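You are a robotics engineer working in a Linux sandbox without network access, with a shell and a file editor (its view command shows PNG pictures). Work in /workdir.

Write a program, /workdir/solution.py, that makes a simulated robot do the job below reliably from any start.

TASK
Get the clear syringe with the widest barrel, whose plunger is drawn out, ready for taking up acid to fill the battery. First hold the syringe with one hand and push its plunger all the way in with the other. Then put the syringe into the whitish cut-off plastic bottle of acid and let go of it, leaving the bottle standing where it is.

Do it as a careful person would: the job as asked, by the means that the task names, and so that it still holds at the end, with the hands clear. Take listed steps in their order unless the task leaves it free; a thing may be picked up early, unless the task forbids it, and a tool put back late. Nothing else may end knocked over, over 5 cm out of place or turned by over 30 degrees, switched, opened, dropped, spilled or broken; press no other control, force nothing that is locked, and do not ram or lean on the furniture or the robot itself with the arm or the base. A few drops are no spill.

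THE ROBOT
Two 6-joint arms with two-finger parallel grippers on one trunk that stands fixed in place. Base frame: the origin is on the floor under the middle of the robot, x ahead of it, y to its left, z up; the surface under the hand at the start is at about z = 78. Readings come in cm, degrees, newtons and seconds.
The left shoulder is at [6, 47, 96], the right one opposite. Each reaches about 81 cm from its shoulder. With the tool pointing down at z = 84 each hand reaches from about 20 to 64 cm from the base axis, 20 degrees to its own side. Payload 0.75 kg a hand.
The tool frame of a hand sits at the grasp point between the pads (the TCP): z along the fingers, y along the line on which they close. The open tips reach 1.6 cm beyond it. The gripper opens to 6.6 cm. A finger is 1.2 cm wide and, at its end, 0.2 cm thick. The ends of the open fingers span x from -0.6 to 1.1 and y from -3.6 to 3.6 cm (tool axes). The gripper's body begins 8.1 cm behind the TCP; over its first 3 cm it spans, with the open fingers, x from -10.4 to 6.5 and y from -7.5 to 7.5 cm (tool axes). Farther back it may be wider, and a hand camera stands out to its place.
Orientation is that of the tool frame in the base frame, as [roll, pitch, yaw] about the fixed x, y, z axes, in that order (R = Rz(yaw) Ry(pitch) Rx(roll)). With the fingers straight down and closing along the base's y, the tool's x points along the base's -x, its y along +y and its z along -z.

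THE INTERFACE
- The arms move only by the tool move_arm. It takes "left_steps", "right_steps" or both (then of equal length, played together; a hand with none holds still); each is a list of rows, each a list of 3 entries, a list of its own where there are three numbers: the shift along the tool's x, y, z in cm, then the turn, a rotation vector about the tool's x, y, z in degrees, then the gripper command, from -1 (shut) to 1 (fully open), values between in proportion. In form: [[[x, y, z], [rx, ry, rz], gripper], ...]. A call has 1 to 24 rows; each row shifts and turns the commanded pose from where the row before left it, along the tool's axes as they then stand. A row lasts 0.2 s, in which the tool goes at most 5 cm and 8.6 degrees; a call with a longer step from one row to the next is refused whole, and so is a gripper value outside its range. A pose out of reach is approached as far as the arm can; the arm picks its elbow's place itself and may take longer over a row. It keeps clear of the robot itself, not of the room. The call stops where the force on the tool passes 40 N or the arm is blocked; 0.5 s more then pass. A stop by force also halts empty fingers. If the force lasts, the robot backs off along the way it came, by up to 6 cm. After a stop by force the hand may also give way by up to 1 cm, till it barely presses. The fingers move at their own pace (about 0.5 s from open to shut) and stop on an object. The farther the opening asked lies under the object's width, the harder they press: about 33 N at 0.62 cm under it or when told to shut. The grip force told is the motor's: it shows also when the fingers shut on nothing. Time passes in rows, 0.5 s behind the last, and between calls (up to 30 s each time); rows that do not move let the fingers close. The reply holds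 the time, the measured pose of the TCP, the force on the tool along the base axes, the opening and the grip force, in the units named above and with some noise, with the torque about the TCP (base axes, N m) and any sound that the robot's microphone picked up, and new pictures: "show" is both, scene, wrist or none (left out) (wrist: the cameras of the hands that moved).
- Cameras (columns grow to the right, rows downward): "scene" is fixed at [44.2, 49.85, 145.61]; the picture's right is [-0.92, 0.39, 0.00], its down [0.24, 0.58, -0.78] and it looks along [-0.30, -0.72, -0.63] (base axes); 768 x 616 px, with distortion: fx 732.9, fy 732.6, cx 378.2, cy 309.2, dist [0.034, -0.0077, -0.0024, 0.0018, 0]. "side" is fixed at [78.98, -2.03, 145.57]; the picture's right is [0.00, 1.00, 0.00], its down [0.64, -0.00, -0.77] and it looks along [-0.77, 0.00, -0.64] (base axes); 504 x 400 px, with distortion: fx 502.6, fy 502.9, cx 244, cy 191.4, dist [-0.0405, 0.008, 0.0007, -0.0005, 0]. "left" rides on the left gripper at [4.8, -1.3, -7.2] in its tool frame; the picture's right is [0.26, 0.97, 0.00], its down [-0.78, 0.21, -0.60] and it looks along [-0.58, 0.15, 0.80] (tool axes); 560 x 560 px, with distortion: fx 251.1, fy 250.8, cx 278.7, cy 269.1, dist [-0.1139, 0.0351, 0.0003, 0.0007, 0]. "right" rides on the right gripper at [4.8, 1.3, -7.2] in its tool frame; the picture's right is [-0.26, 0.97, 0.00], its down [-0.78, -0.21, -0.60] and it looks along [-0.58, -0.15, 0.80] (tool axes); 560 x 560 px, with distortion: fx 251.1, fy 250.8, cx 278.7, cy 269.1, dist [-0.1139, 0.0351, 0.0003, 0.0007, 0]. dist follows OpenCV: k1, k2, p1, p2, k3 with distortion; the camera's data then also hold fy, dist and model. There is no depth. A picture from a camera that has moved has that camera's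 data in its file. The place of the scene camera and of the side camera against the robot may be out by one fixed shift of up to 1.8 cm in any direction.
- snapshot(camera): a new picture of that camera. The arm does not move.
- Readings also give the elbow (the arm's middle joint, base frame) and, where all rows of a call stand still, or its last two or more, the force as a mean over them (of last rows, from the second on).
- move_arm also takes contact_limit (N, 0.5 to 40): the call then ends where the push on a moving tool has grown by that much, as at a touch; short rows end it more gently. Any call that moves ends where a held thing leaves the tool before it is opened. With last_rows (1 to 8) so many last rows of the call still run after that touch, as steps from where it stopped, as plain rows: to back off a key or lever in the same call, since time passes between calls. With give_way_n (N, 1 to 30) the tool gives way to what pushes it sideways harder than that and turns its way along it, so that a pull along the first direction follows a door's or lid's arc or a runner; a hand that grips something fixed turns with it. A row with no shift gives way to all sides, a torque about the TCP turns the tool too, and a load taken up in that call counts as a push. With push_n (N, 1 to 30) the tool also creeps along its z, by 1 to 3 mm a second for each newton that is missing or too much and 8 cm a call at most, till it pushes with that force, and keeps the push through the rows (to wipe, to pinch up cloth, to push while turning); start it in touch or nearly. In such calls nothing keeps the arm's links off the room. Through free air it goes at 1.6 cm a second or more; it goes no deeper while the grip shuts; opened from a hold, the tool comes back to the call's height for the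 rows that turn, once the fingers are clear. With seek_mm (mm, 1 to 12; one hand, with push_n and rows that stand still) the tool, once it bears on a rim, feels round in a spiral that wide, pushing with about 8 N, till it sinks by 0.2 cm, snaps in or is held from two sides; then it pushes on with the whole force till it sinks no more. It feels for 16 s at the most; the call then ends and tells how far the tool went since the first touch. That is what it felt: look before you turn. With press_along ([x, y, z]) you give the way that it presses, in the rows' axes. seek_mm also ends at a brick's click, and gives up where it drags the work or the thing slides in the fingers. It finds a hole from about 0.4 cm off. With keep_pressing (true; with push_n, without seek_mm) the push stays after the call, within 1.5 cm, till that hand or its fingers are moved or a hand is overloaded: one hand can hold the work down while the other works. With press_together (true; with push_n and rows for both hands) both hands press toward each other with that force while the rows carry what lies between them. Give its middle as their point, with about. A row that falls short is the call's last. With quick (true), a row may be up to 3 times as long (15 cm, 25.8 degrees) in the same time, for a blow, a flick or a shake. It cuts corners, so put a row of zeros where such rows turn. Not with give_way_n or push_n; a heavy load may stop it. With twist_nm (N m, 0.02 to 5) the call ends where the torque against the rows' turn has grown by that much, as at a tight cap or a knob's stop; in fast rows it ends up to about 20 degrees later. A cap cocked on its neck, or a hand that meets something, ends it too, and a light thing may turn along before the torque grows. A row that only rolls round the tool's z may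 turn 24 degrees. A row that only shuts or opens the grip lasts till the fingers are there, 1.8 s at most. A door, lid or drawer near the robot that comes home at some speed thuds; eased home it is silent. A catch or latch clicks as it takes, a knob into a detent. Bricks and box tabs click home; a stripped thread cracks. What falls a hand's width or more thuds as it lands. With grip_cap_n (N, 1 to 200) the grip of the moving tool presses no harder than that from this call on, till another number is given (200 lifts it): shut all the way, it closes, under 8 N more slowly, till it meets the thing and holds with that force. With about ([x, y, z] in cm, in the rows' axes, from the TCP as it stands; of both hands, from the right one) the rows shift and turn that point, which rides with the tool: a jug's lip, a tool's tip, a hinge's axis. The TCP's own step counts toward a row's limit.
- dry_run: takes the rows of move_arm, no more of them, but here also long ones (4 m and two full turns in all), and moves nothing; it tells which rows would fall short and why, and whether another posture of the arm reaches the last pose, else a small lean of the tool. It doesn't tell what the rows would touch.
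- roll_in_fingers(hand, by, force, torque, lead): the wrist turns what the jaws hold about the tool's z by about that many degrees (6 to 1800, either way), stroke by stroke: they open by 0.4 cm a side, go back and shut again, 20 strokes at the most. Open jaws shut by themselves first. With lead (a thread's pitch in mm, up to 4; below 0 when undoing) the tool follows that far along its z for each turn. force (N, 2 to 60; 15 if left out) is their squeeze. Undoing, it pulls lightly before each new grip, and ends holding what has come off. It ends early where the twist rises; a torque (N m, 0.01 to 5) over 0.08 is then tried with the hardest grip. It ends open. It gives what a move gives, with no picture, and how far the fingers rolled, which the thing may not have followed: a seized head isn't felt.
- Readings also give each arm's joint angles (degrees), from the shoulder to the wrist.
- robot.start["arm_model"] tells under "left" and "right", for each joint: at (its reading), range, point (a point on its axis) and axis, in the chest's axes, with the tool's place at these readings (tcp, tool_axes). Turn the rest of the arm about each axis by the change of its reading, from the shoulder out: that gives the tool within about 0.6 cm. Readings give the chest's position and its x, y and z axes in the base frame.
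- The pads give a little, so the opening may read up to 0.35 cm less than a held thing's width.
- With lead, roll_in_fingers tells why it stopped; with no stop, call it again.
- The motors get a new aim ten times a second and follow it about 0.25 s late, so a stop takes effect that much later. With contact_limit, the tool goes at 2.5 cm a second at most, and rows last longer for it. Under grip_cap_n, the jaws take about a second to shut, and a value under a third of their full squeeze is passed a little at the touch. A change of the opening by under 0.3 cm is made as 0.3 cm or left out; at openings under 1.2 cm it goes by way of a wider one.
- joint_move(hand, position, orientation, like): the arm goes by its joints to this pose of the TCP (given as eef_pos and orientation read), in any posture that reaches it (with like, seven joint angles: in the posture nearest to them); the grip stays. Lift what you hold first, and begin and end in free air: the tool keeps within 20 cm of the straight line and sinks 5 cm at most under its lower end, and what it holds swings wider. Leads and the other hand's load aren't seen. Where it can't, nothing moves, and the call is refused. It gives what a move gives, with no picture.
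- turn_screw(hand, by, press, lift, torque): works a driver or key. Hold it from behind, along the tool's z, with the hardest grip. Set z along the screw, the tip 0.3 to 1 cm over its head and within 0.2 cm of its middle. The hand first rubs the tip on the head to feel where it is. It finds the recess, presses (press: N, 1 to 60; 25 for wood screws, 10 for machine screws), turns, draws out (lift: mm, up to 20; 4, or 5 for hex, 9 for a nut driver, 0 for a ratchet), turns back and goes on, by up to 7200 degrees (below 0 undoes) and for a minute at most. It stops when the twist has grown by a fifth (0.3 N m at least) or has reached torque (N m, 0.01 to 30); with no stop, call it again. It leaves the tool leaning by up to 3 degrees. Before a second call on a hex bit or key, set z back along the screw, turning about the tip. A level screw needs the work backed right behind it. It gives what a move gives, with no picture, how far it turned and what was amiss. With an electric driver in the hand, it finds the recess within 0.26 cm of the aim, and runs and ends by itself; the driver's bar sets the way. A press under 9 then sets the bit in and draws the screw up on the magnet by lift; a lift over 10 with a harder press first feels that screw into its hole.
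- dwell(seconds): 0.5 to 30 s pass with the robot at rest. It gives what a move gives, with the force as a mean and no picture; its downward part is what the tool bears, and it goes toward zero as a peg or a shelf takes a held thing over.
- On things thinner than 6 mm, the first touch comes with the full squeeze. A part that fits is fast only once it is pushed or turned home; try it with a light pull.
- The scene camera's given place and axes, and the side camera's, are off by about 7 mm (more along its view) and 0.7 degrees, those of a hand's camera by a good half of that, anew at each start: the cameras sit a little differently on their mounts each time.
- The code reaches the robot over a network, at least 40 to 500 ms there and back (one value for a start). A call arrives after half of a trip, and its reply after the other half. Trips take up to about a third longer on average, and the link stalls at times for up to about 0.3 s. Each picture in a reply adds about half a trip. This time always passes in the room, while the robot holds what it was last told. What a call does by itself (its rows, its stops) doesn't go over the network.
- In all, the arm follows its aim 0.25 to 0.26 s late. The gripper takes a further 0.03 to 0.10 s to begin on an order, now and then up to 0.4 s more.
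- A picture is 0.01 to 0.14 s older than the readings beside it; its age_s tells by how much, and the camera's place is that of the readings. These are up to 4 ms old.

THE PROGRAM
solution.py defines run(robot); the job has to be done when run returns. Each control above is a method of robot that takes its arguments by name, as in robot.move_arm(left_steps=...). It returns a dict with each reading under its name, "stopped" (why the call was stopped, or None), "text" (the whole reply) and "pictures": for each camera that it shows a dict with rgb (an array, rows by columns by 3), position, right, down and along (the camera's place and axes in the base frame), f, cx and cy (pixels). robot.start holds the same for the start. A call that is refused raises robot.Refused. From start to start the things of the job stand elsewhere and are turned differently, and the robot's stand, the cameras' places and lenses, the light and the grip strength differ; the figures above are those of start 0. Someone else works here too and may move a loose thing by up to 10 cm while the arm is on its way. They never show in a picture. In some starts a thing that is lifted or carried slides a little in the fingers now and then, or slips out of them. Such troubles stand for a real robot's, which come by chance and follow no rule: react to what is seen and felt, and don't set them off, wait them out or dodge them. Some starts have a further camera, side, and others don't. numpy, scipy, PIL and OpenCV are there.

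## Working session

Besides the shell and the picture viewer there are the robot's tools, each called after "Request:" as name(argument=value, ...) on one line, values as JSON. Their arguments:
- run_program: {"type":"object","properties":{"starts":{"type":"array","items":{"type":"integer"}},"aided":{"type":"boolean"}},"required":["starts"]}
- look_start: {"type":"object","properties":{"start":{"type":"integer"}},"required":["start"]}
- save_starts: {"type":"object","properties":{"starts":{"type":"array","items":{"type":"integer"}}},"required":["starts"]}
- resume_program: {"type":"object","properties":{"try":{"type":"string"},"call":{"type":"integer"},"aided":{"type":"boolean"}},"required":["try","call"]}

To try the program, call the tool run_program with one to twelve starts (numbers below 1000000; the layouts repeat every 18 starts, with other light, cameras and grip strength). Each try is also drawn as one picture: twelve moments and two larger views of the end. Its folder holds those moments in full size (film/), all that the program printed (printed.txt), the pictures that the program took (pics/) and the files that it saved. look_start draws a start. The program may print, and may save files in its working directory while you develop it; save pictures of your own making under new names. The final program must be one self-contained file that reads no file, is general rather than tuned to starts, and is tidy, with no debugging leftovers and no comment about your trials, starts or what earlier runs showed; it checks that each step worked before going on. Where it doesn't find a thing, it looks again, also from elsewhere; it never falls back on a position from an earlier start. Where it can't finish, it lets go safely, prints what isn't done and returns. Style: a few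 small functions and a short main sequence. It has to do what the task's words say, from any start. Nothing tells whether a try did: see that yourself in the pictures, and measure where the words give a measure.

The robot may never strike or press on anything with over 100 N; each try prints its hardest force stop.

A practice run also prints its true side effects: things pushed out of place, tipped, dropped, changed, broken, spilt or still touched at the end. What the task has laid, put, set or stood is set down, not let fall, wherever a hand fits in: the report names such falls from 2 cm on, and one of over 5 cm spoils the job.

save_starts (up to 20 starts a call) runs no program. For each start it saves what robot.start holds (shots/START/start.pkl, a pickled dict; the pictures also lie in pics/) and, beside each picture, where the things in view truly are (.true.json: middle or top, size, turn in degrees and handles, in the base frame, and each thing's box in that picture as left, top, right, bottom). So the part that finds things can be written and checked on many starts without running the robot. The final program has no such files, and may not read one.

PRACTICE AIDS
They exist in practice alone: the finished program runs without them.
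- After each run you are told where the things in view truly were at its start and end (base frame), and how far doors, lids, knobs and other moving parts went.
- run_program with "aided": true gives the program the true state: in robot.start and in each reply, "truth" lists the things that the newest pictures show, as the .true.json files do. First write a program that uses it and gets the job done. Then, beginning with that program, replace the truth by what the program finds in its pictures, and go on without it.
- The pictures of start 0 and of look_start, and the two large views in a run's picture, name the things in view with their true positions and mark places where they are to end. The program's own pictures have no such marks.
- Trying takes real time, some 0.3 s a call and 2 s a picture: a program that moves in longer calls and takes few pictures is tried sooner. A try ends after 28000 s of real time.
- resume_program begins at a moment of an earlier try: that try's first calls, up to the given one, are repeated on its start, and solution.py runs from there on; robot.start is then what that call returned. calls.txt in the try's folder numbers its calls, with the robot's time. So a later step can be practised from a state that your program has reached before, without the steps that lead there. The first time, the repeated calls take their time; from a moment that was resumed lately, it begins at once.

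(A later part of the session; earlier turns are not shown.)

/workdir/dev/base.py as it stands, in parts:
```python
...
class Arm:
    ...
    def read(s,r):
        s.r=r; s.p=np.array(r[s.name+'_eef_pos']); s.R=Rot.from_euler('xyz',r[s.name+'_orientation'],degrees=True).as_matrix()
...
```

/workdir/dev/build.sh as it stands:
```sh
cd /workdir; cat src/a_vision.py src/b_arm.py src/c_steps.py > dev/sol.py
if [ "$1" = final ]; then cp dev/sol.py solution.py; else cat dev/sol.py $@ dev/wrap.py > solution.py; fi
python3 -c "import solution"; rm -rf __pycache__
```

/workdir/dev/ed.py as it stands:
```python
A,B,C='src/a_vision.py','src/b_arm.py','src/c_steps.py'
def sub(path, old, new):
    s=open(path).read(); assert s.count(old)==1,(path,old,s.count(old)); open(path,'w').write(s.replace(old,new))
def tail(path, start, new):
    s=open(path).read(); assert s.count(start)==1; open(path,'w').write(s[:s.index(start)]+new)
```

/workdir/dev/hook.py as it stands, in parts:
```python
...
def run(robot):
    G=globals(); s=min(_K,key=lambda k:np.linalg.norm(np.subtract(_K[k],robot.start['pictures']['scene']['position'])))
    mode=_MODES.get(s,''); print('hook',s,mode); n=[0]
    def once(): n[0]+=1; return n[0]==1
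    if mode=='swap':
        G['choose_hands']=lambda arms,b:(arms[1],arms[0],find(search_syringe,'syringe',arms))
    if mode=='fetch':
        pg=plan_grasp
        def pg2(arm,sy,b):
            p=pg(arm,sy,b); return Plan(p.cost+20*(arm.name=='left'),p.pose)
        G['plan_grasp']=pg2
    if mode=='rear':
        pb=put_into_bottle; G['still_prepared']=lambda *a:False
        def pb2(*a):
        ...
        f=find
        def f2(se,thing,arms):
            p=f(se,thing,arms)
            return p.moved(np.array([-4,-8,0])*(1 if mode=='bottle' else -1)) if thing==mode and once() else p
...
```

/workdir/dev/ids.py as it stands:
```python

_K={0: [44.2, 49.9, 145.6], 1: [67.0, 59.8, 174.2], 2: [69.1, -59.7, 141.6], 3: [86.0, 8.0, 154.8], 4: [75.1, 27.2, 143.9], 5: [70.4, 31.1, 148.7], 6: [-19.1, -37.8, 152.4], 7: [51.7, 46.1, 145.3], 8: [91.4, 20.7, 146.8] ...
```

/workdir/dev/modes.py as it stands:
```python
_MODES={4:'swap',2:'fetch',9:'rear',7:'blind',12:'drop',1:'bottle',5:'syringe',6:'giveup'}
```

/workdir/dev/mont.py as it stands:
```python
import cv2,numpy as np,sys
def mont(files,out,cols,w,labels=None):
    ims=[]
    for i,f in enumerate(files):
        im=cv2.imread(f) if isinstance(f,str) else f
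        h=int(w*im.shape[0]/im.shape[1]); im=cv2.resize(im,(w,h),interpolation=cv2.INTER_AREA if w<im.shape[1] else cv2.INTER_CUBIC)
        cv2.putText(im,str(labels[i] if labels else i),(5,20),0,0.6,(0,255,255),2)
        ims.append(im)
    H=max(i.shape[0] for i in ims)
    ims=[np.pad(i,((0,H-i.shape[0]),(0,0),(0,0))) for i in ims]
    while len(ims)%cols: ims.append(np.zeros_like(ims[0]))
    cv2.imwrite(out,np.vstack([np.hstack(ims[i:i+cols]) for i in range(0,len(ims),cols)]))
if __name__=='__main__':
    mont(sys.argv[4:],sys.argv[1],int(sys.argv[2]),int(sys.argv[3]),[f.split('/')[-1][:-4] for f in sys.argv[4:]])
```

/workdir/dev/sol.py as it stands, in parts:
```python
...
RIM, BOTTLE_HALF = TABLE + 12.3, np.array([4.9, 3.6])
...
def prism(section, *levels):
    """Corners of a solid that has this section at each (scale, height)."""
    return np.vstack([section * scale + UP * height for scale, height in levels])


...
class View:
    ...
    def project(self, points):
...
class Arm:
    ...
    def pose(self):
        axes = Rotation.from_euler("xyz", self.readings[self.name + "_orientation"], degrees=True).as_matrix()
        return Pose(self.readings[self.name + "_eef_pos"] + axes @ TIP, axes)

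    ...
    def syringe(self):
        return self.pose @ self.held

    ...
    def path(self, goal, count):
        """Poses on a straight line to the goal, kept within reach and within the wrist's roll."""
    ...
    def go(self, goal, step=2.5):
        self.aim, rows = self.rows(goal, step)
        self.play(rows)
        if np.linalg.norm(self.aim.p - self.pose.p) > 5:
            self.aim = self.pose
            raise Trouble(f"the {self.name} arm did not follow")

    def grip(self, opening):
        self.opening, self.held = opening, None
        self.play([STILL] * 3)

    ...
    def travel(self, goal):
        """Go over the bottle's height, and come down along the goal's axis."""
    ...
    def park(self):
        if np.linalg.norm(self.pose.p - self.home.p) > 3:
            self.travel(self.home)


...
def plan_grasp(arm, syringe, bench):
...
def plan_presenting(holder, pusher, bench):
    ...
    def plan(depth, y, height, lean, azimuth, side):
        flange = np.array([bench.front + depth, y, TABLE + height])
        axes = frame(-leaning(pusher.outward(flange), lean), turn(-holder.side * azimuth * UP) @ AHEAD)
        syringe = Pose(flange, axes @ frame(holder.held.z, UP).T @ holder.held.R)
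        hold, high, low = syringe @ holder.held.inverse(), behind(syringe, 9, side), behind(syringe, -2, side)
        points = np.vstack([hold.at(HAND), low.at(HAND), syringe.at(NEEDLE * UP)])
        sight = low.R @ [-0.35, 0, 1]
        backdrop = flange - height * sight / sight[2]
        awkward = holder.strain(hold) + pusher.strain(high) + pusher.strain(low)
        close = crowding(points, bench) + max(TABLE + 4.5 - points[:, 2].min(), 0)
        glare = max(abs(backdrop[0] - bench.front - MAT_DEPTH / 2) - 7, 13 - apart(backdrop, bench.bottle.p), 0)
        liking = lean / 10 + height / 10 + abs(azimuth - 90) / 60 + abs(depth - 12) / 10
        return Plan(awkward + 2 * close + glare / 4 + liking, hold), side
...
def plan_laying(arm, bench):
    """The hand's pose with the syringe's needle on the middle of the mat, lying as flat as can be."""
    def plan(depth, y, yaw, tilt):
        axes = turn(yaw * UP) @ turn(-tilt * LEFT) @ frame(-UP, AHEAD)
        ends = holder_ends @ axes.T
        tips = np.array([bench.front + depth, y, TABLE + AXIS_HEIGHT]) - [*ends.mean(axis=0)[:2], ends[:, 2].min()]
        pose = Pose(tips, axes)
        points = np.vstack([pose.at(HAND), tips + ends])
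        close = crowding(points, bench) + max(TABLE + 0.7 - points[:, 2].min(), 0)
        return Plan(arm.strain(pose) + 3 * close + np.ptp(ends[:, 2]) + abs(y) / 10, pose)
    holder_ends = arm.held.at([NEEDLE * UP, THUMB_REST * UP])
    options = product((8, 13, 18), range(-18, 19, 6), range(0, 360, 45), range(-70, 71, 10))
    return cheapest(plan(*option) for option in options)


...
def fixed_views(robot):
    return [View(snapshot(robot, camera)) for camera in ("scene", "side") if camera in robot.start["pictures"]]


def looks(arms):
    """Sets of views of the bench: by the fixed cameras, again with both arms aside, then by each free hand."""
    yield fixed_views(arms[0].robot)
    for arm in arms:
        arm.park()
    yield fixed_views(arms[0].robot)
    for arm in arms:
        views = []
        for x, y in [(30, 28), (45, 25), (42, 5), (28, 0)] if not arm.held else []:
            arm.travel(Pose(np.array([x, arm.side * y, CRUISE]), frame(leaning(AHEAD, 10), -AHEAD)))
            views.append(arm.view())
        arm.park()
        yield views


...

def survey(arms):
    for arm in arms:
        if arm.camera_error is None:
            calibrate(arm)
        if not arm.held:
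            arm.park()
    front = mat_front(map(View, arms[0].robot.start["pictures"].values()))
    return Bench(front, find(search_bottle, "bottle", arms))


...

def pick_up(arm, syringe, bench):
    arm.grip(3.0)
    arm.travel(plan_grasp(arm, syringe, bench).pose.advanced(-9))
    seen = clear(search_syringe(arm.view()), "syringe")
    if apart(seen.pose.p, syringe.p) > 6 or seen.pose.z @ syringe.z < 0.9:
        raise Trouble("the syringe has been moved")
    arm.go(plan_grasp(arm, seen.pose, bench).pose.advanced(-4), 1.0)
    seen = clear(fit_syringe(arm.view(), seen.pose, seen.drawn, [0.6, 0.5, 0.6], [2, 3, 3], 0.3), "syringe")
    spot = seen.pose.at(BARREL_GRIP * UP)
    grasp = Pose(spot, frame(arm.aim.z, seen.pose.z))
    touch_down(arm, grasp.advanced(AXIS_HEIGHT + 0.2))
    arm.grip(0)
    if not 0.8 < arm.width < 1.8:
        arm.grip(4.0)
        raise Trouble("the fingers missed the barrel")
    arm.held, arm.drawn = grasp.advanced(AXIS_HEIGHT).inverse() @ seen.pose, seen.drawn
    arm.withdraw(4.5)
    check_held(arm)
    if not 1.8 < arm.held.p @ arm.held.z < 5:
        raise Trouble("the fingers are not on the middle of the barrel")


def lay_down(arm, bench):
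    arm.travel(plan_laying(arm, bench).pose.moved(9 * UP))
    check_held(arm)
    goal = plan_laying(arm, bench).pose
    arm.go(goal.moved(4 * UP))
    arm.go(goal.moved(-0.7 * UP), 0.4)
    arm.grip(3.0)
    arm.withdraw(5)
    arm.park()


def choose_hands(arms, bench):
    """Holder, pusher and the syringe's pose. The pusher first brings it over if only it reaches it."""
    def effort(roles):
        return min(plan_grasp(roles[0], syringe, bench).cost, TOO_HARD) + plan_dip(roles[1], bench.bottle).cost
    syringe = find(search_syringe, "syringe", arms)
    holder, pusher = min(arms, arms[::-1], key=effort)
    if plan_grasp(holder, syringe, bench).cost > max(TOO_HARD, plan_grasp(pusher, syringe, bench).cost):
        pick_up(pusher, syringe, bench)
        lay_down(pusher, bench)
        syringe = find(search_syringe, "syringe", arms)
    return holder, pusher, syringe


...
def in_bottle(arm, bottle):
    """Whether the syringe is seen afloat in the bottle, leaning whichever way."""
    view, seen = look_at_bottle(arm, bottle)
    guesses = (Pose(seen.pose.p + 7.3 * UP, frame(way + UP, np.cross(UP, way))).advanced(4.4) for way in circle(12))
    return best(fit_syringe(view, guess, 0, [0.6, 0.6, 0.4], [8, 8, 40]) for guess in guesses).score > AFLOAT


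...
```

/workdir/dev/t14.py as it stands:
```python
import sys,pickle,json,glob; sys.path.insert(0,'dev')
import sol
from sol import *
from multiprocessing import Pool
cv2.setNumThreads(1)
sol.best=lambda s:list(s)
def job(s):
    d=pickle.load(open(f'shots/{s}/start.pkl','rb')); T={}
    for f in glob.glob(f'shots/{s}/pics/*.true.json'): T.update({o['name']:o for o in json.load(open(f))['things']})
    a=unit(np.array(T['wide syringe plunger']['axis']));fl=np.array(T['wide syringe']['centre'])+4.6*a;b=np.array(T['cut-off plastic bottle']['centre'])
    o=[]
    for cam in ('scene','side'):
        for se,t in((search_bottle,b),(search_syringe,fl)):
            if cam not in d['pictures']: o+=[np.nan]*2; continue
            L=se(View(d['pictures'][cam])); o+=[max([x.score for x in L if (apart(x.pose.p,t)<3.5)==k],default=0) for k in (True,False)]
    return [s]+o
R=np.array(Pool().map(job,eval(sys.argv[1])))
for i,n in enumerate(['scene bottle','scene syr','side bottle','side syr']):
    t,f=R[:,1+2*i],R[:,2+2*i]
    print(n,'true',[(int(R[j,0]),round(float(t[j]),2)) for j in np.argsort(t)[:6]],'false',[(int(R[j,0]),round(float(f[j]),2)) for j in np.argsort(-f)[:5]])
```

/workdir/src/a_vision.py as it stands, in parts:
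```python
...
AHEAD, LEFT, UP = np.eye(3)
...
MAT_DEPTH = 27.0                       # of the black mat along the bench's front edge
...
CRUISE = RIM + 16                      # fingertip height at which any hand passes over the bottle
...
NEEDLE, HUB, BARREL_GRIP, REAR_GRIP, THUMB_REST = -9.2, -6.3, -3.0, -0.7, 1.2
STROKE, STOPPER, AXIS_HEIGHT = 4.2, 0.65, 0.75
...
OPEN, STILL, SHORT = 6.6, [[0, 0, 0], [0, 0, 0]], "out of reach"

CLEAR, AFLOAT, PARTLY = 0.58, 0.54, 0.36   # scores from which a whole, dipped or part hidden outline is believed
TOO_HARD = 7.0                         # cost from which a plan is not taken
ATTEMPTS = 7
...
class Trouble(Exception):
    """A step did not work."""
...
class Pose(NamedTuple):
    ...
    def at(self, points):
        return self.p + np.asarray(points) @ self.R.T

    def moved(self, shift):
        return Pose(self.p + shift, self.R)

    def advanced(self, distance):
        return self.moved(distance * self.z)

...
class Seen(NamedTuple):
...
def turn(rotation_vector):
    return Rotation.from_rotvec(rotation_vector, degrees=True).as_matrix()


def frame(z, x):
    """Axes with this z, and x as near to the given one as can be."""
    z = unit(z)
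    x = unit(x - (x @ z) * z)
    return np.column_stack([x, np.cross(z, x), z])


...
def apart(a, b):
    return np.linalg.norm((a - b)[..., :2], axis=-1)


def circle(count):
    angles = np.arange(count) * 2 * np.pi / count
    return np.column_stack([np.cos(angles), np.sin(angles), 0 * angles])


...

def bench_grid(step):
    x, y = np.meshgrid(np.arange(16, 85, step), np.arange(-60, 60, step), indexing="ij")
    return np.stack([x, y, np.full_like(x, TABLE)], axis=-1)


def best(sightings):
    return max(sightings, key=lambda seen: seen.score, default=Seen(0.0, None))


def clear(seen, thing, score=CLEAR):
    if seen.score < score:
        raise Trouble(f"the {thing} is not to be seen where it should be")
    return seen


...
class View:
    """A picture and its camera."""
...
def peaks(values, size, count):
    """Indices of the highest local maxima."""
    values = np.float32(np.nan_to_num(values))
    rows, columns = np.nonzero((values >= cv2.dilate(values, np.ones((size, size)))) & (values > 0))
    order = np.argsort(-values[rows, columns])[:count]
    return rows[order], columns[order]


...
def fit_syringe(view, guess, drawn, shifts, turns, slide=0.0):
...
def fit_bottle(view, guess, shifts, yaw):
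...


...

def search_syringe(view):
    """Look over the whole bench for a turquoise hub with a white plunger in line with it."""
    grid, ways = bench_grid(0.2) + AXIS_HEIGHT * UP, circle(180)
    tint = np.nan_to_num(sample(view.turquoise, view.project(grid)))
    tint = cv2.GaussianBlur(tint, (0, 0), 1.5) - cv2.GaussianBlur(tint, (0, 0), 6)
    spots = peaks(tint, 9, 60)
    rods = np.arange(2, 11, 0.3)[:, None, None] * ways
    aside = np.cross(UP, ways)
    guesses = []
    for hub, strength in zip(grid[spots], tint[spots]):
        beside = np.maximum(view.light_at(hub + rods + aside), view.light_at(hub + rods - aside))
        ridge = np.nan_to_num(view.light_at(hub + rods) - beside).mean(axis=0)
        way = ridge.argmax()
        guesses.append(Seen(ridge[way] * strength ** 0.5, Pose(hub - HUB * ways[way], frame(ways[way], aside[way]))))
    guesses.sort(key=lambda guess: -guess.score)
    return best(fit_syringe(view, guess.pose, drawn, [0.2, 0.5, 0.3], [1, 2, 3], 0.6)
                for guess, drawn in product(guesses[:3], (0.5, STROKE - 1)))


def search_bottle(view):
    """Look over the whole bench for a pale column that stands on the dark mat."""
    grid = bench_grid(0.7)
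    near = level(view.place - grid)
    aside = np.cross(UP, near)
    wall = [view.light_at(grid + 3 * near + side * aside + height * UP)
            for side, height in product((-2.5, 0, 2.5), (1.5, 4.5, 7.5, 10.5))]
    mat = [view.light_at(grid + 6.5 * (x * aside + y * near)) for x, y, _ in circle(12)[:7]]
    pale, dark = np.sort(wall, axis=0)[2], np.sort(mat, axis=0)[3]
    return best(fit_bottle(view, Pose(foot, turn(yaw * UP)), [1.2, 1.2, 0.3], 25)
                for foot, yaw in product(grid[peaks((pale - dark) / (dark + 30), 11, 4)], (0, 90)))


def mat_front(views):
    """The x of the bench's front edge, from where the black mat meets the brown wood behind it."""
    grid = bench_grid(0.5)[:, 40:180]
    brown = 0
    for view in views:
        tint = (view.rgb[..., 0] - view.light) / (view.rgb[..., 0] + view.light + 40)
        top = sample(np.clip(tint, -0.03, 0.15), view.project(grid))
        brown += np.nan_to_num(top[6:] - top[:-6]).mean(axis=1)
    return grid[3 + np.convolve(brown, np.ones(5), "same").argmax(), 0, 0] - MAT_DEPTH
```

View /workdir/dev/a.png

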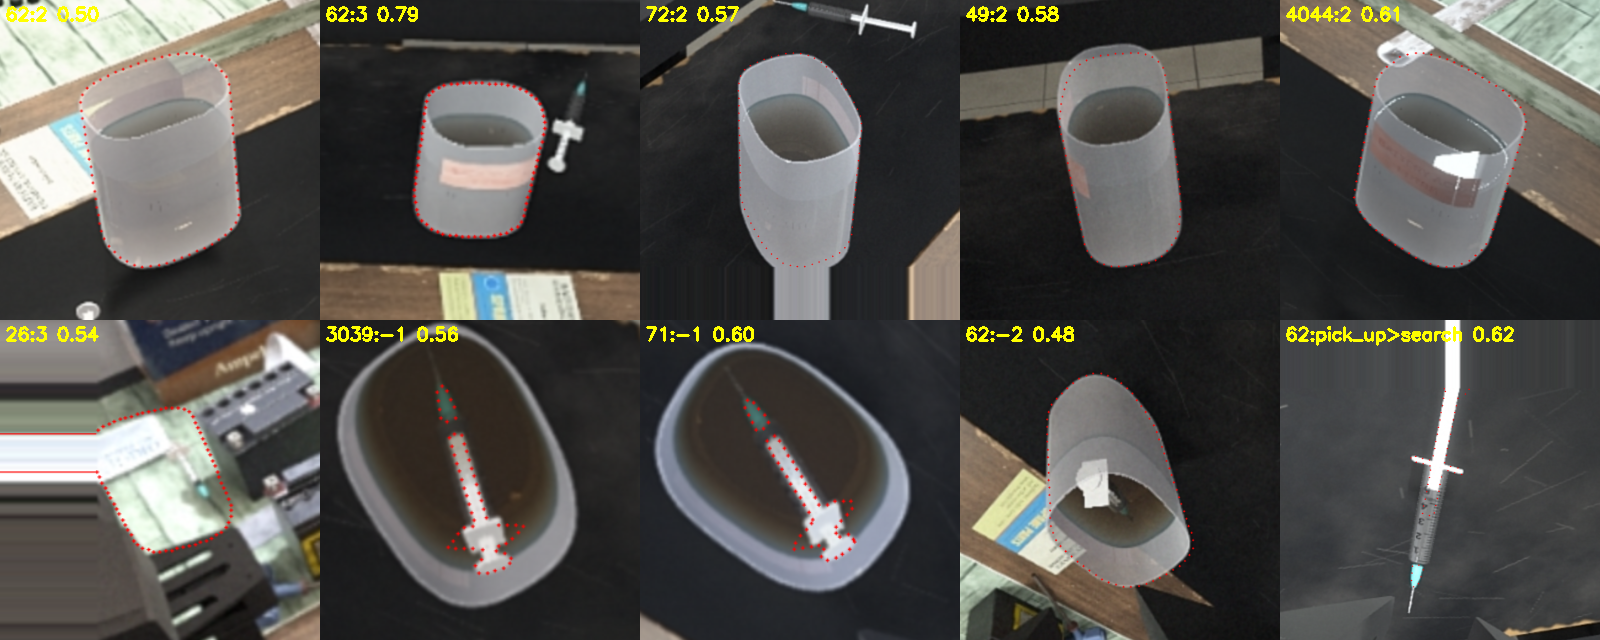

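```bash
cd /workdir && python3 - <<'E'
import sys; sys.path.insert(0,'dev')
from ed import *
sub(A,"""CLEAR, AFLOAT, PARTLY = 0.58, 0.54, 0.36   # scores from which a whole, dipped or part hidden outline is believed
TOO_HARD = 7.0                         # cost""","""CLEAR, FAIR, FAINT = 0.55, 0.45, 0.35  # how well an outline fits a picture
TOO_HARD = 7.0                         # cost""")
sub(A,"""def bench_grid(step):
    x, y = np.meshgrid(np.arange(16, 85, step), np.arange(-60, 60, step), indexing="ij")""","""def bench_grid(step, front, depth=MAT_DEPTH):
    x, y = np.meshgrid(np.arange(front - 8, front + depth + 5, step), np.arange(-60, 60, step), indexing="ij")""")
sub(A,'''def search_syringe(view):
    """Look over the whole bench for''','''def search_syringe(view, front):
    """Look on and round the mat for''')
sub(A,"bench_grid(0.2)","bench_grid(0.2, front)")
sub(A,'''def search_bottle(view):
    """Look over the whole bench for a pale column that stands on the dark mat."""
    grid = bench_grid(0.7)''','''def search_bottle(view, front):
    """Look on and round the mat for a pale column."""
    grid = bench_grid(0.7, front)''')
sub(A,"bench_grid(0.5)[:, 40:180]","bench_grid(0.5, 24, 56)[:, 40:180]")
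s=open(C).read(); i=s.index('def looks'); j=s.index('def survey')
open(C,'w').write(s[:i]+'''def looks(arms, front):
    """Sets of views of the bench: by the fixed cameras, again with both arms aside, then by each free hand."""
    yield fixed_views(arms[0].robot)
    for arm in arms:
        arm.park()
    yield fixed_views(arms[0].robot)
    for arm in arms:
        views = []
        for depth, y in [] if arm.held else [(12, 30), (22, 28), (22, 8), (12, 8)]:
            arm.grip(OPEN)
            arm.travel(Pose(np.array([min(front + depth, 52), arm.side * y, CRUISE]), arm.home.R))
            views.append(arm.view())
        arm.park()
        yield views


def find(search, thing, arms, front):
    for views in looks(arms, front):
        seen = best(search(view, front) for view in views)
        if seen.score >= FAIR:
            return seen.pose
    raise Trouble(f"the {thing} is nowhere to be seen")


'''+s[j:])
sub(C,'find(search_bottle, "bottle", arms)','find(search_bottle, "bottle", arms, front)')
s=open(C).read().replace('find(search_syringe, "syringe", arms)','find(search_syringe, "syringe", arms, bench.front)').replace('PARTLY','FAINT').replace('AFLOAT','CLEAR'); open(C,'w').write(s)
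s=open(C).read(); i=s.index('def pick_up'); j=s.index('    spot = seen.pose.at(BARREL_GRIP')
open(C,'w').write(s[:i]+'''def hover(arm, syringe, bench):
    """Bring the hand close over the lying syringe. Gives the syringe as that hand sees it."""
    arm.grip(OPEN)
    arm.travel(plan_grasp(arm, syringe, bench).pose.advanced(-11))
    view = arm.view()
    nearby = (fit_syringe(view, syringe, drawn, [1.5, 0.5, 1.5], [1, 4, 3], 0.6) for drawn in (0.5, STROKE - 1))
    seen = clear(best([search_syringe(view, bench.front), *nearby]), "syringe", FAIR)
    if apart(seen.pose.p, syringe.p) > 6 or seen.pose.z @ syringe.z < 0.9:
        raise Trouble("the syringe has been moved")
    arm.grip(3.0)
    arm.go(plan_grasp(arm, seen.pose, bench).pose.advanced(-4), 1.0)
    return clear(fit_syringe(arm.view(), seen.pose, seen.drawn, [0.6, 0.5, 0.6], [2, 3, 3], 0.3), "syringe", FAIR)


def pick_up(arm, syringe, bench):
    seen = hover(arm, syringe, bench)
'''+s[j:])
sub(C,"""    guesses = (Pose(seen.pose.p + 7.3 * UP, frame(way + UP, np.cross(UP, way))).advanced(4.4) for way in circle(12))
""","""    guesses = (Pose(seen.pose.p + 7.3 * UP, frame(way + UP, flange)).advanced(4.4)
               for way in circle(10) for flange in (UP, np.cross(UP, way)))
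""")
s=open(C).read().replace('holder_ends','ends_in_hand'); open(C,'w').write(s)
sub(C,"product((8, 13, 18), range(-18, 19, 6), range(0, 360, 45), range(-70, 71, 10))","product((9, 14, 19), range(-18, 19, 6), range(0, 360, 45), range(-50, 51, 10))")
sub(C,"+ abs(y) / 10, pose)","+ (abs(y) + abs(depth - 14)) / 10, pose)")
sub(C,"""    arm.go(goal.moved(4 * UP))
    arm.go(goal.moved(-0.7 * UP), 0.4)
""","""    arm.go(goal.moved(4 * UP))
    with suppress(Trouble):
        arm.go(goal.moved(-0.7 * UP), 0.4)
""")
s=open('dev/t14.py').read().replace("se(View(d['pictures'][cam]))","se(View(d['pictures'][cam]),mat_front(map(View,d['pictures'].values())))"); open('dev/t14.py','w').write(s)
s=open('dev/hook.py').read().replace("'syringe',arms))","'syringe',arms,b.front))").replace("se,thing,arms","se,thing,*a"); open('dev/hook.py','w').write(s)
E
echo "_MODES={2:'fetch',9:'rear',7:'blind',16:'rear',3:'blind',13:'dropcruise'}" > dev/modes.py; sh dev/build.sh dev/ids.py dev/modes.py dev/hook.py; OMP_NUM_THREADS=1 OPENBLAS_NUM_THREADS=1 python3 dev/t14.py 'range(36)'
```

```text
scene bottle true [(24, 0.59), (5, 0.65), (25, 0.65), (11, 0.65), (35, 0.66), (6, 0.68)] false [(32, 0.46), (26, 0.39), (29, 0.38), (18, 0.37), (7, 0.29)]
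scene syr true [(33, 0.75), (11, 0.77), (24, 0.77), (18, 0.78), (10, 0.79), (15, 0.79)] false [(9, 0.49), (3, 0.45), (12, 0.44), (7, 0.41), (32, 0.41)]
side bottle true [(14, 0.0), (26, 0.45), (8, 0.48), (29, 0.62), (35, 0.67), (7, 0.7)] false [(8, 0.54), (12, 0.42), (14, 0.4), (26, 0.35), (3, 0.35)]
side syr true [(16, 0.74), (15, 0.75), (29, 0.75), (21, 0.76), (17, 0.76), (28, 0.78)] false [(25, 0.5), (21, 0.5), (17, 0.49), (15, 0.48), (8, 0.48)]
```

```bash
cd /workdir && cat > dev/t15.py <<'E'
import sys,pickle,json,glob; sys.path.insert(0,'dev')
import sol
from sol import *
from mont import mont
sol.best=lambda s:list(s)
ims=[];lab=[]
for s,cam in eval(sys.argv[1]):
    d=pickle.load(open(f'shots/{s}/start.pkl','rb')); T={}
    for f in glob.glob(f'shots/{s}/pics/*.true.json'): T.update({o['name']:o for o in json.load(open(f))['things']})
    b=np.array(T['cut-off plastic bottle']['centre']); v=View(d['pictures'][cam]); fr=mat_front(map(View,d['pictures'].values()))
    L=search_bottle(v,fr)+search_bottle(v,fr); im=np.ascontiguousarray(d['pictures'][cam]['rgb'][...,::-1]); t=f'{s}'
    for k,col in((True,(0,255,0)),(False,(0,0,255))):
        x=best([x for x in L if (apart(x.pose.p,b)<3.5)==k])
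        if x.pose is None: continue
        t+=f' {x.score:.2f}@{x.pose.p[0]-fr:.0f}'
        px=v.project(x.pose.at(prism(circle(24)*[*BOTTLE_HALF,0],(1,0),(1,12.3)))); cv2.polylines(im,[cv2.convexHull(np.int32(px))],True,col,2)
    ims.append(im);lab.append(t)
mont(ims,'dev/a.png',3,500,lab)
E
python3 dev/t15.py "[(8,'side'),(12,'side'),(14,'side'),(32,'scene'),(26,'scene'),(29,'scene')]"
```

```text
(no output)
```

View /workdir/dev/a.png

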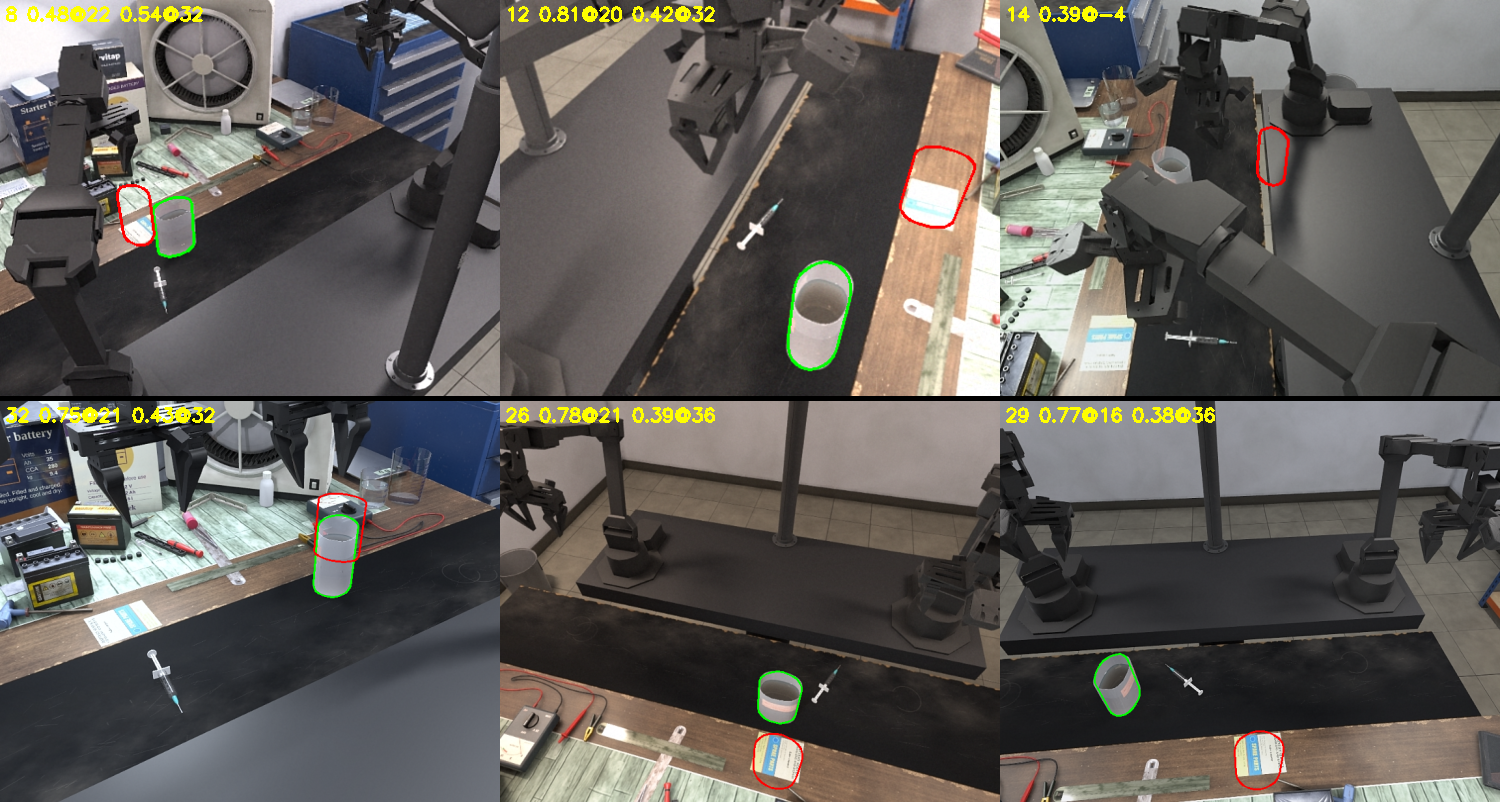

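```bash
cd /workdir && python3 - <<'E'
import sys; sys.path.insert(0,'dev')
from ed import *
sub(A,"0.55, 0.45, 0.35","0.55, 0.42, 0.35")
sub(A,'"""Look on and round the mat for a pale column."""','"""Look for a pale column; the farther off the mat it stands, the less it is believed."""')
sub(A,"""    return best(fit_bottle(view, Pose(foot, turn(yaw * UP)), [1.2, 1.2, 0.3], 25)
                for foot, yaw in product(grid[peaks((pale - dark) / (dark + 30), 11, 4)], (0, 90)))
""","""    fits = (fit_bottle(view, Pose(foot, turn(yaw * UP)), [1.2, 1.2, 0.3], 25)
            for foot, yaw in product(grid[peaks((pale - dark) / (dark + 30), 11, 4)], (0, 90)))
    return best(Seen(seen.score - 0.03 * off_mat(seen.pose.p, front, 3), seen.pose) for seen in fits)
""")
sub(A,"def circle(count):",'''def off_mat(point, front, margin):
    return max(abs(point[0] - front - MAT_DEPTH / 2) - MAT_DEPTH / 2 + margin, 0)


def circle(count):''')
sub(C,"max(abs(backdrop[0] - bench.front - MAT_DEPTH / 2) - 7, 13 - apart(backdrop, bench.bottle.p), 0)","max(off_mat(backdrop, bench.front, 6.5), 13 - apart(backdrop, bench.bottle.p))")
sub(C,"""def find(search, thing, arms, front):
""","""def find(thing, arms, front):
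    search, enough = {"syringe": (search_syringe, CLEAR), "bottle": (search_bottle, FAIR)}[thing]
""")
sub(C,"if seen.score >= FAIR:","if seen.score >= enough:")
s=open(C).read().replace('find(search_syringe, ','find(').replace('find(search_bottle, ','find('); open(C,'w').write(s)
s=open('dev/hook.py').read().replace("find(search_syringe,","find(").replace("se,thing,*a","thing,*a"); open('dev/hook.py','w').write(s)
E
sh dev/build.sh dev/ids.py dev/modes.py dev/hook.py; OMP_NUM_THREADS=1 OPENBLAS_NUM_THREADS=1 python3 dev/t14.py '[8,12,14,32,26,29,7,3]'
```

```text
scene bottle true [(32, 0.75), (7, 0.77), (29, 0.77), (26, 0.78), (12, 0.78), (8, 0.79)] false [(32, 0.18), (14, 0.09), (7, 0.07), (8, 0.05), (26, 0.03)]
scene syr true [(32, 0.79), (3, 0.8), (14, 0.82), (26, 0.82), (8, 0.82), (7, 0.82)] false [(3, 0.45), (12, 0.44), (32, 0.41), (7, 0.32), (29, 0.31)]
side bottle true [(14, 0.0), (26, 0.45), (8, 0.48), (29, 0.62), (7, 0.7), (32, 0.77)] false [(8, 0.3), (12, 0.19), (3, 0.18), (14, 0.17), (26, 0.13)]
side syr true [(29, 0.75), (3, 0.79), (14, 0.8), (8, 0.8), (7, 0.8), (26, 0.81)] false [(8, 0.48), (3, 0.44), (12, 0.42), (32, 0.37), (29, 0.37)]
```

Request:
run_program(starts=[2,9,7,16,3,13], aided=true)

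```text
start 2: the program ran to its end; ended at 265 s after 155 calls; force stops 0; side effects: none; picture: runs/013_start2/film.png
truly, at the start (base frame, cm): wide syringe middle [35.9, -4.4, 78.7], turned -82.0 degrees; wide syringe plunger middle [34.9, 2.3, 78.9], slid to 3.5 (shut 0.0, open 4.2); cut-off plastic bottle middle [28.1, -39.8, 84.3], turned 130.0 degrees; voltmeter clip middle [57.2, -32.0, 78.5], turned 5.0 degrees; voltmeter clip jaw middle [57.1, -33.0, 78.5], turned to -0.0 degrees (shut 0.0, open 27.0); black meter lead middle [50.1, -47.2, 78.3]; red test probe middle [58.9, -37.3, 78.8], turned -8.0 degrees; blue and yellow business card middle [51.9, 10.1, 78.0], turned 0.0 degrees; voltmeter dial middle [60.2, -46.0, 81.5], turned to 0.0 degrees (shut 0.0, open 55.0); white business card middle [51.8, 15.7, 78.0], turned 0.0 degrees; tarnished steel ruler middle [56.8, -15.0, 78.1], turned -91.0 degrees; red probe lead middle [50.3, -53.0, 78.2]; needle voltmeter middle [62.8, -46.0, 79.7], turned -90.0 degrees
truly, at the end (base frame, cm): wide syringe middle [27.3, -39.7, 85.3], turned 145.0 degrees; wide syringe plunger middle [29.5, -41.2, 87.3], slid to 0.0 (shut 0.0, open 4.2); cut-off plastic bottle middle [28.1, -39.8, 84.3], turned 130.0 degrees; black meter lead middle [50.1, -47.2, 78.3]; red probe lead middle [50.3, -53.0, 78.2]; voltmeter dial middle [60.2, -46.0, 81.5], turned to 0.0 degrees (shut 0.0, open 55.0); red test probe middle [58.9, -37.3, 78.8], turned -8.0 degrees; voltmeter clip jaw middle [57.1, -33.0, 78.5], turned to -0.0 degrees (shut 0.0, open 27.0); voltmeter clip middle [57.2, -32.0, 78.5], turned 5.0 degrees
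truly, parts that move: wide syringe plunger slides from 0 (shut) to 42 (open) mm: 35 at the start, -0 to 35 on the way, 0 at the end; voltmeter clip jaw turns from 0 (shut) to 27 (open) degrees: -0 at the start, -0 to -0 on the way, -0 at the end; voltmeter dial turns from 0 (shut) to 55 (open) degrees: 0 at the start, 0 to 0 on the way, 0 at the end; fan switch turns from -12 (shut) to 12 (open) degrees: -12 at the start, -12 to -12 on the way, -12 at the end; tweezers arm turns from 0 (shut) to 5 (open) degrees: -0 at the start, -0 to -0 on the way, -0 at the end; fan wheel turns from 0 (shut) to 360 (open) degrees: -0 at the start, -0 to -0 on the way, -0 at the end
hook 2 fetch
Done: the plunger is in and the syringe is in the bottle.

start 9: the program ran to its end; ended at 279 s after 193 calls; force stops 0; side effects: none; picture: runs/013_start9/film.png
truly, at the start (base frame, cm): wide syringe middle [37.0, 2.8, 78.7], turned -130.0 degrees; wide syringe plunger middle [41.4, 8.0, 78.9], slid to 3.5 (shut 0.0, open 4.2); cut-off plastic bottle middle [39.3, -16.5, 84.3], turned 104.0 degrees; blue and yellow business card middle [51.8, 10.2, 78.0], turned 1.0 degrees; white business card middle [51.8, 15.8, 78.0], turned 1.0 degrees
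truly, at the end (base frame, cm): wide syringe middle [38.8, -16.0, 85.3], turned 122.0 degrees; wide syringe plunger middle [40.2, -18.2, 87.3], slid to -0.0 (shut 0.0, open 4.2); cut-off plastic bottle middle [39.3, -16.5, 84.3], turned 104.0 degrees; black meter lead middle [50.1, -47.2, 78.3]; red probe lead middle [50.3, -53.0, 78.2]; voltmeter dial middle [60.2, -46.0, 81.5], turned to 0.0 degrees (shut 0.0, open 55.0); red test probe middle [58.9, -37.3, 78.8], turned -8.0 degrees; voltmeter clip jaw middle [57.1, -33.0, 78.5], turned to -0.0 degrees (shut 0.0, open 27.0); voltmeter clip middle [57.2, -32.0, 78.5], turned 5.0 degrees
truly, parts that move: wide syringe plunger slides from 0 (shut) to 42 (open) mm: 35 at the start, -0 to 35 on the way, -0 at the end; voltmeter dial turns from 0 (shut) to 55 (open) degrees: 0 at the start, 0 to 0 on the way, 0 at the end; voltmeter clip jaw turns from 0 (shut) to 27 (open) degrees: -0 at the start, -0 to -0 on the way, -0 at the end; tweezers arm turns from 0 (shut) to 5 (open) degrees: -0 at the start, -0 to -0 on the way, -0 at the end
hook 9 rear
Trouble: test.
Done: the plunger is in and the syringe is in the bottle.

start 7: the program ran to its end; ended at 259 s after 163 calls; force stops 0; side effects: none; picture: runs/013_start7/film.png
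truly, at the start (base frame, cm): wide syringe middle [41.2, 3.3, 78.7], turned -82.0 degrees; wide syringe plunger middle [40.3, 10.0, 78.9], slid to 3.5 (shut 0.0, open 4.2); cut-off plastic bottle middle [42.9, -19.7, 84.3], turned -85.0 degrees; blue and yellow business card middle [56.9, 15.1, 78.0], turned 0.0 degrees; white business card middle [56.8, 20.7, 78.0], turned 0.0 degrees
truly, at the end (base frame, cm): wide syringe middle [43.4, -20.3, 85.3], turned -70.0 degrees; wide syringe plunger middle [42.6, -17.8, 87.2], slid to -0.0 (shut 0.0, open 4.2); cut-off plastic bottle middle [42.9, -19.7, 84.3], turned -85.0 degrees; black meter lead middle [55.1, -42.2, 78.3]; red probe lead middle [55.3, -48.0, 78.2]
truly, parts that move: wide syringe plunger slides from 0 (shut) to 42 (open) mm: 35 at the start, -0 to 35 on the way, -0 at the end; voltmeter clip jaw turns from 0 (shut) to 27 (open) degrees: -0 at the start, -0 to -0 on the way, -0 at the end; voltmeter dial turns from 0 (shut) to 55 (open) degrees: 0 at the start, 0 to 0 on the way, 0 at the end; fan switch turns from -12 (shut) to 12 (open) degrees: -12 at the start, -12 to -12 on the way, -12 at the end; tweezers arm turns from 0 (shut) to 5 (open) degrees: -0 at the start, -0 to -0 on the way, -0 at the end
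hook 7 blind
Done: the plunger is in and the syringe is in the bottle.

start 16: the program ran to its end; ended at 661 s after 394 calls; force stops 1, the hardest at 40 N; side effects: none; picture: runs/013_start16/film.png
truly, at the start (base frame, cm): wide syringe middle [53.2, 8.9, 78.7], turned -7.0 degrees; wide syringe plunger middle [46.5, 9.6, 78.9], slid to 3.5 (shut 0.0, open 4.2); cut-off plastic bottle middle [60.3, -11.7, 84.3], turned -73.0 degrees
truly, at the end (base frame, cm): wide syringe middle [54.3, 6.2, 78.8], turned -42.0 degrees; wide syringe plunger middle [51.9, 8.4, 79.2], slid to 0.0 (shut 0.0, open 4.2); cut-off plastic bottle middle [60.2, -11.8, 84.3], turned -72.0 degrees
truly, parts that move: wide syringe plunger slides from 0 (shut) to 42 (open) mm: 35 at the start, -0 to 35 on the way, 0 at the end; voltmeter clip jaw turns from 0 (shut) to 27 (open) degrees: -0 at the start, -0 to -0 on the way, -0 at the end; tweezers arm turns from 0 (shut) to 5 (open) degrees: -0 at the start, -0 to -0 on the way, -0 at the end; thin syringe plunger slides from 0 (shut) to 57 (open) mm: -0 at the start, -0 to -0 on the way, -0 at the end
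hook 16 rear
Trouble: test.
Trouble: the syringe is not to be seen where it should be.
Trouble: the syringe is not to be seen where it should be.
Trouble: the syringe is not to be seen where it should be.
Trouble: the left hand did not come down on the bench.
Trouble: the left arm was stopped: stopped in row 1 (left hand): the force on the tool passed its limit at 40 N (the readings are from after the stop); the commanded pose is now the measured one.
Trouble: the syringe is not to be seen where it should be.
Not done: the syringe is not in the bottle.

start 3: the program ran to its end; ended at 541 s after 387 calls; force stops 0; side effects: none; picture: runs/013_start3/film.png
truly, at the start (base frame, cm): wide syringe middle [42.6, 14.5, 78.7], turned 73.0 degrees; wide syringe plunger middle [40.7, 8.0, 78.9], slid to 3.5 (shut 0.0, open 4.2); cut-off plastic bottle middle [53.2, -9.8, 84.3], turned 178.0 degrees
truly, at the end (base frame, cm): wide syringe middle [42.6, 14.5, 78.7], turned 73.0 degrees; wide syringe plunger middle [40.7, 8.0, 78.9], slid to 3.5 (shut 0.0, open 4.2); cut-off plastic bottle middle [53.2, -9.8, 84.3], turned 178.0 degrees
truly, parts that move: wide syringe plunger slides from 0 (shut) to 42 (open) mm: 35 at the start, 35 to 35 on the way, 35 at the end; voltmeter clip jaw turns from 0 (shut) to 27 (open) degrees: -0 at the start, -0 to -0 on the way, -0 at the end; voltmeter dial turns from 0 (shut) to 55 (open) degrees: 0 at the start, 0 to 0 on the way, 0 at the end
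hook 3 blind
Trouble: the syringe is nowhere to be seen.
Trouble: the syringe is nowhere to be seen.
Trouble: the syringe is nowhere to be seen.
Trouble: the syringe is nowhere to be seen.
Trouble: the syringe is nowhere to be seen.
Trouble: the syringe is nowhere to be seen.
Trouble: the syringe is nowhere to be seen.
Not done: the syringe is not in the bottle, and its plunger may be out.

start 13: the program ran to its end; ended at 346 s after 204 calls; force stops 1, the hardest at 40 N; side effects: none; picture: runs/013_start13/film.png
truly, at the start (base frame, cm): wide syringe middle [44.2, 1.0, 78.7], turned -88.0 degrees; wide syringe plunger middle [44.0, 7.8, 78.9], slid to 3.5 (shut 0.0, open 4.2); cut-off plastic bottle middle [37.7, -22.7, 84.3], turned -178.0 degrees; blue and yellow business card middle [56.9, 10.1, 78.0], turned 0.0 degrees; white business card middle [56.8, 15.7, 78.0], turned 0.0 degrees
truly, at the end (base frame, cm): wide syringe middle [37.1, -22.9, 85.2], turned -162.0 degrees; wide syringe plunger middle [39.6, -22.1, 87.2], slid to -0.0 (shut 0.0, open 4.2); cut-off plastic bottle middle [37.7, -22.7, 84.3], turned -178.0 degrees; black meter lead middle [55.1, -47.2, 78.3]; red probe lead middle [55.3, -53.0, 78.2]
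truly, parts that move: wide syringe plunger slides from 0 (shut) to 42 (open) mm: 35 at the start, -0 to 35 on the way, -0 at the end; tweezers arm turns from 0 (shut) to 5 (open) degrees: -0 at the start, -0 to -0 on the way, -0 at the end; thin syringe plunger slides from 0 (shut) to 57 (open) mm: -0 at the start, -0 to -0 on the way, -0 at the end; voltmeter clip jaw turns from 0 (shut) to 27 (open) degrees: -0 at the start, -0 to -0 on the way, -0 at the end; voltmeter dial turns from 0 (shut) to 55 (open) degrees: 0 at the start, 0 to 0 on the way, 0 at the end
hook 13 dropcruise
Trouble: the syringe has left the left hand.
Trouble: the right arm was stopped: stopped in row 10 (right hand): the force on the tool passed its limit at 40 N (the readings are from after the stop); the commanded pose is now the measured one.
Trouble: the left arm did not follow.
Done: the plunger is in and the syringe is in the bottle.
```

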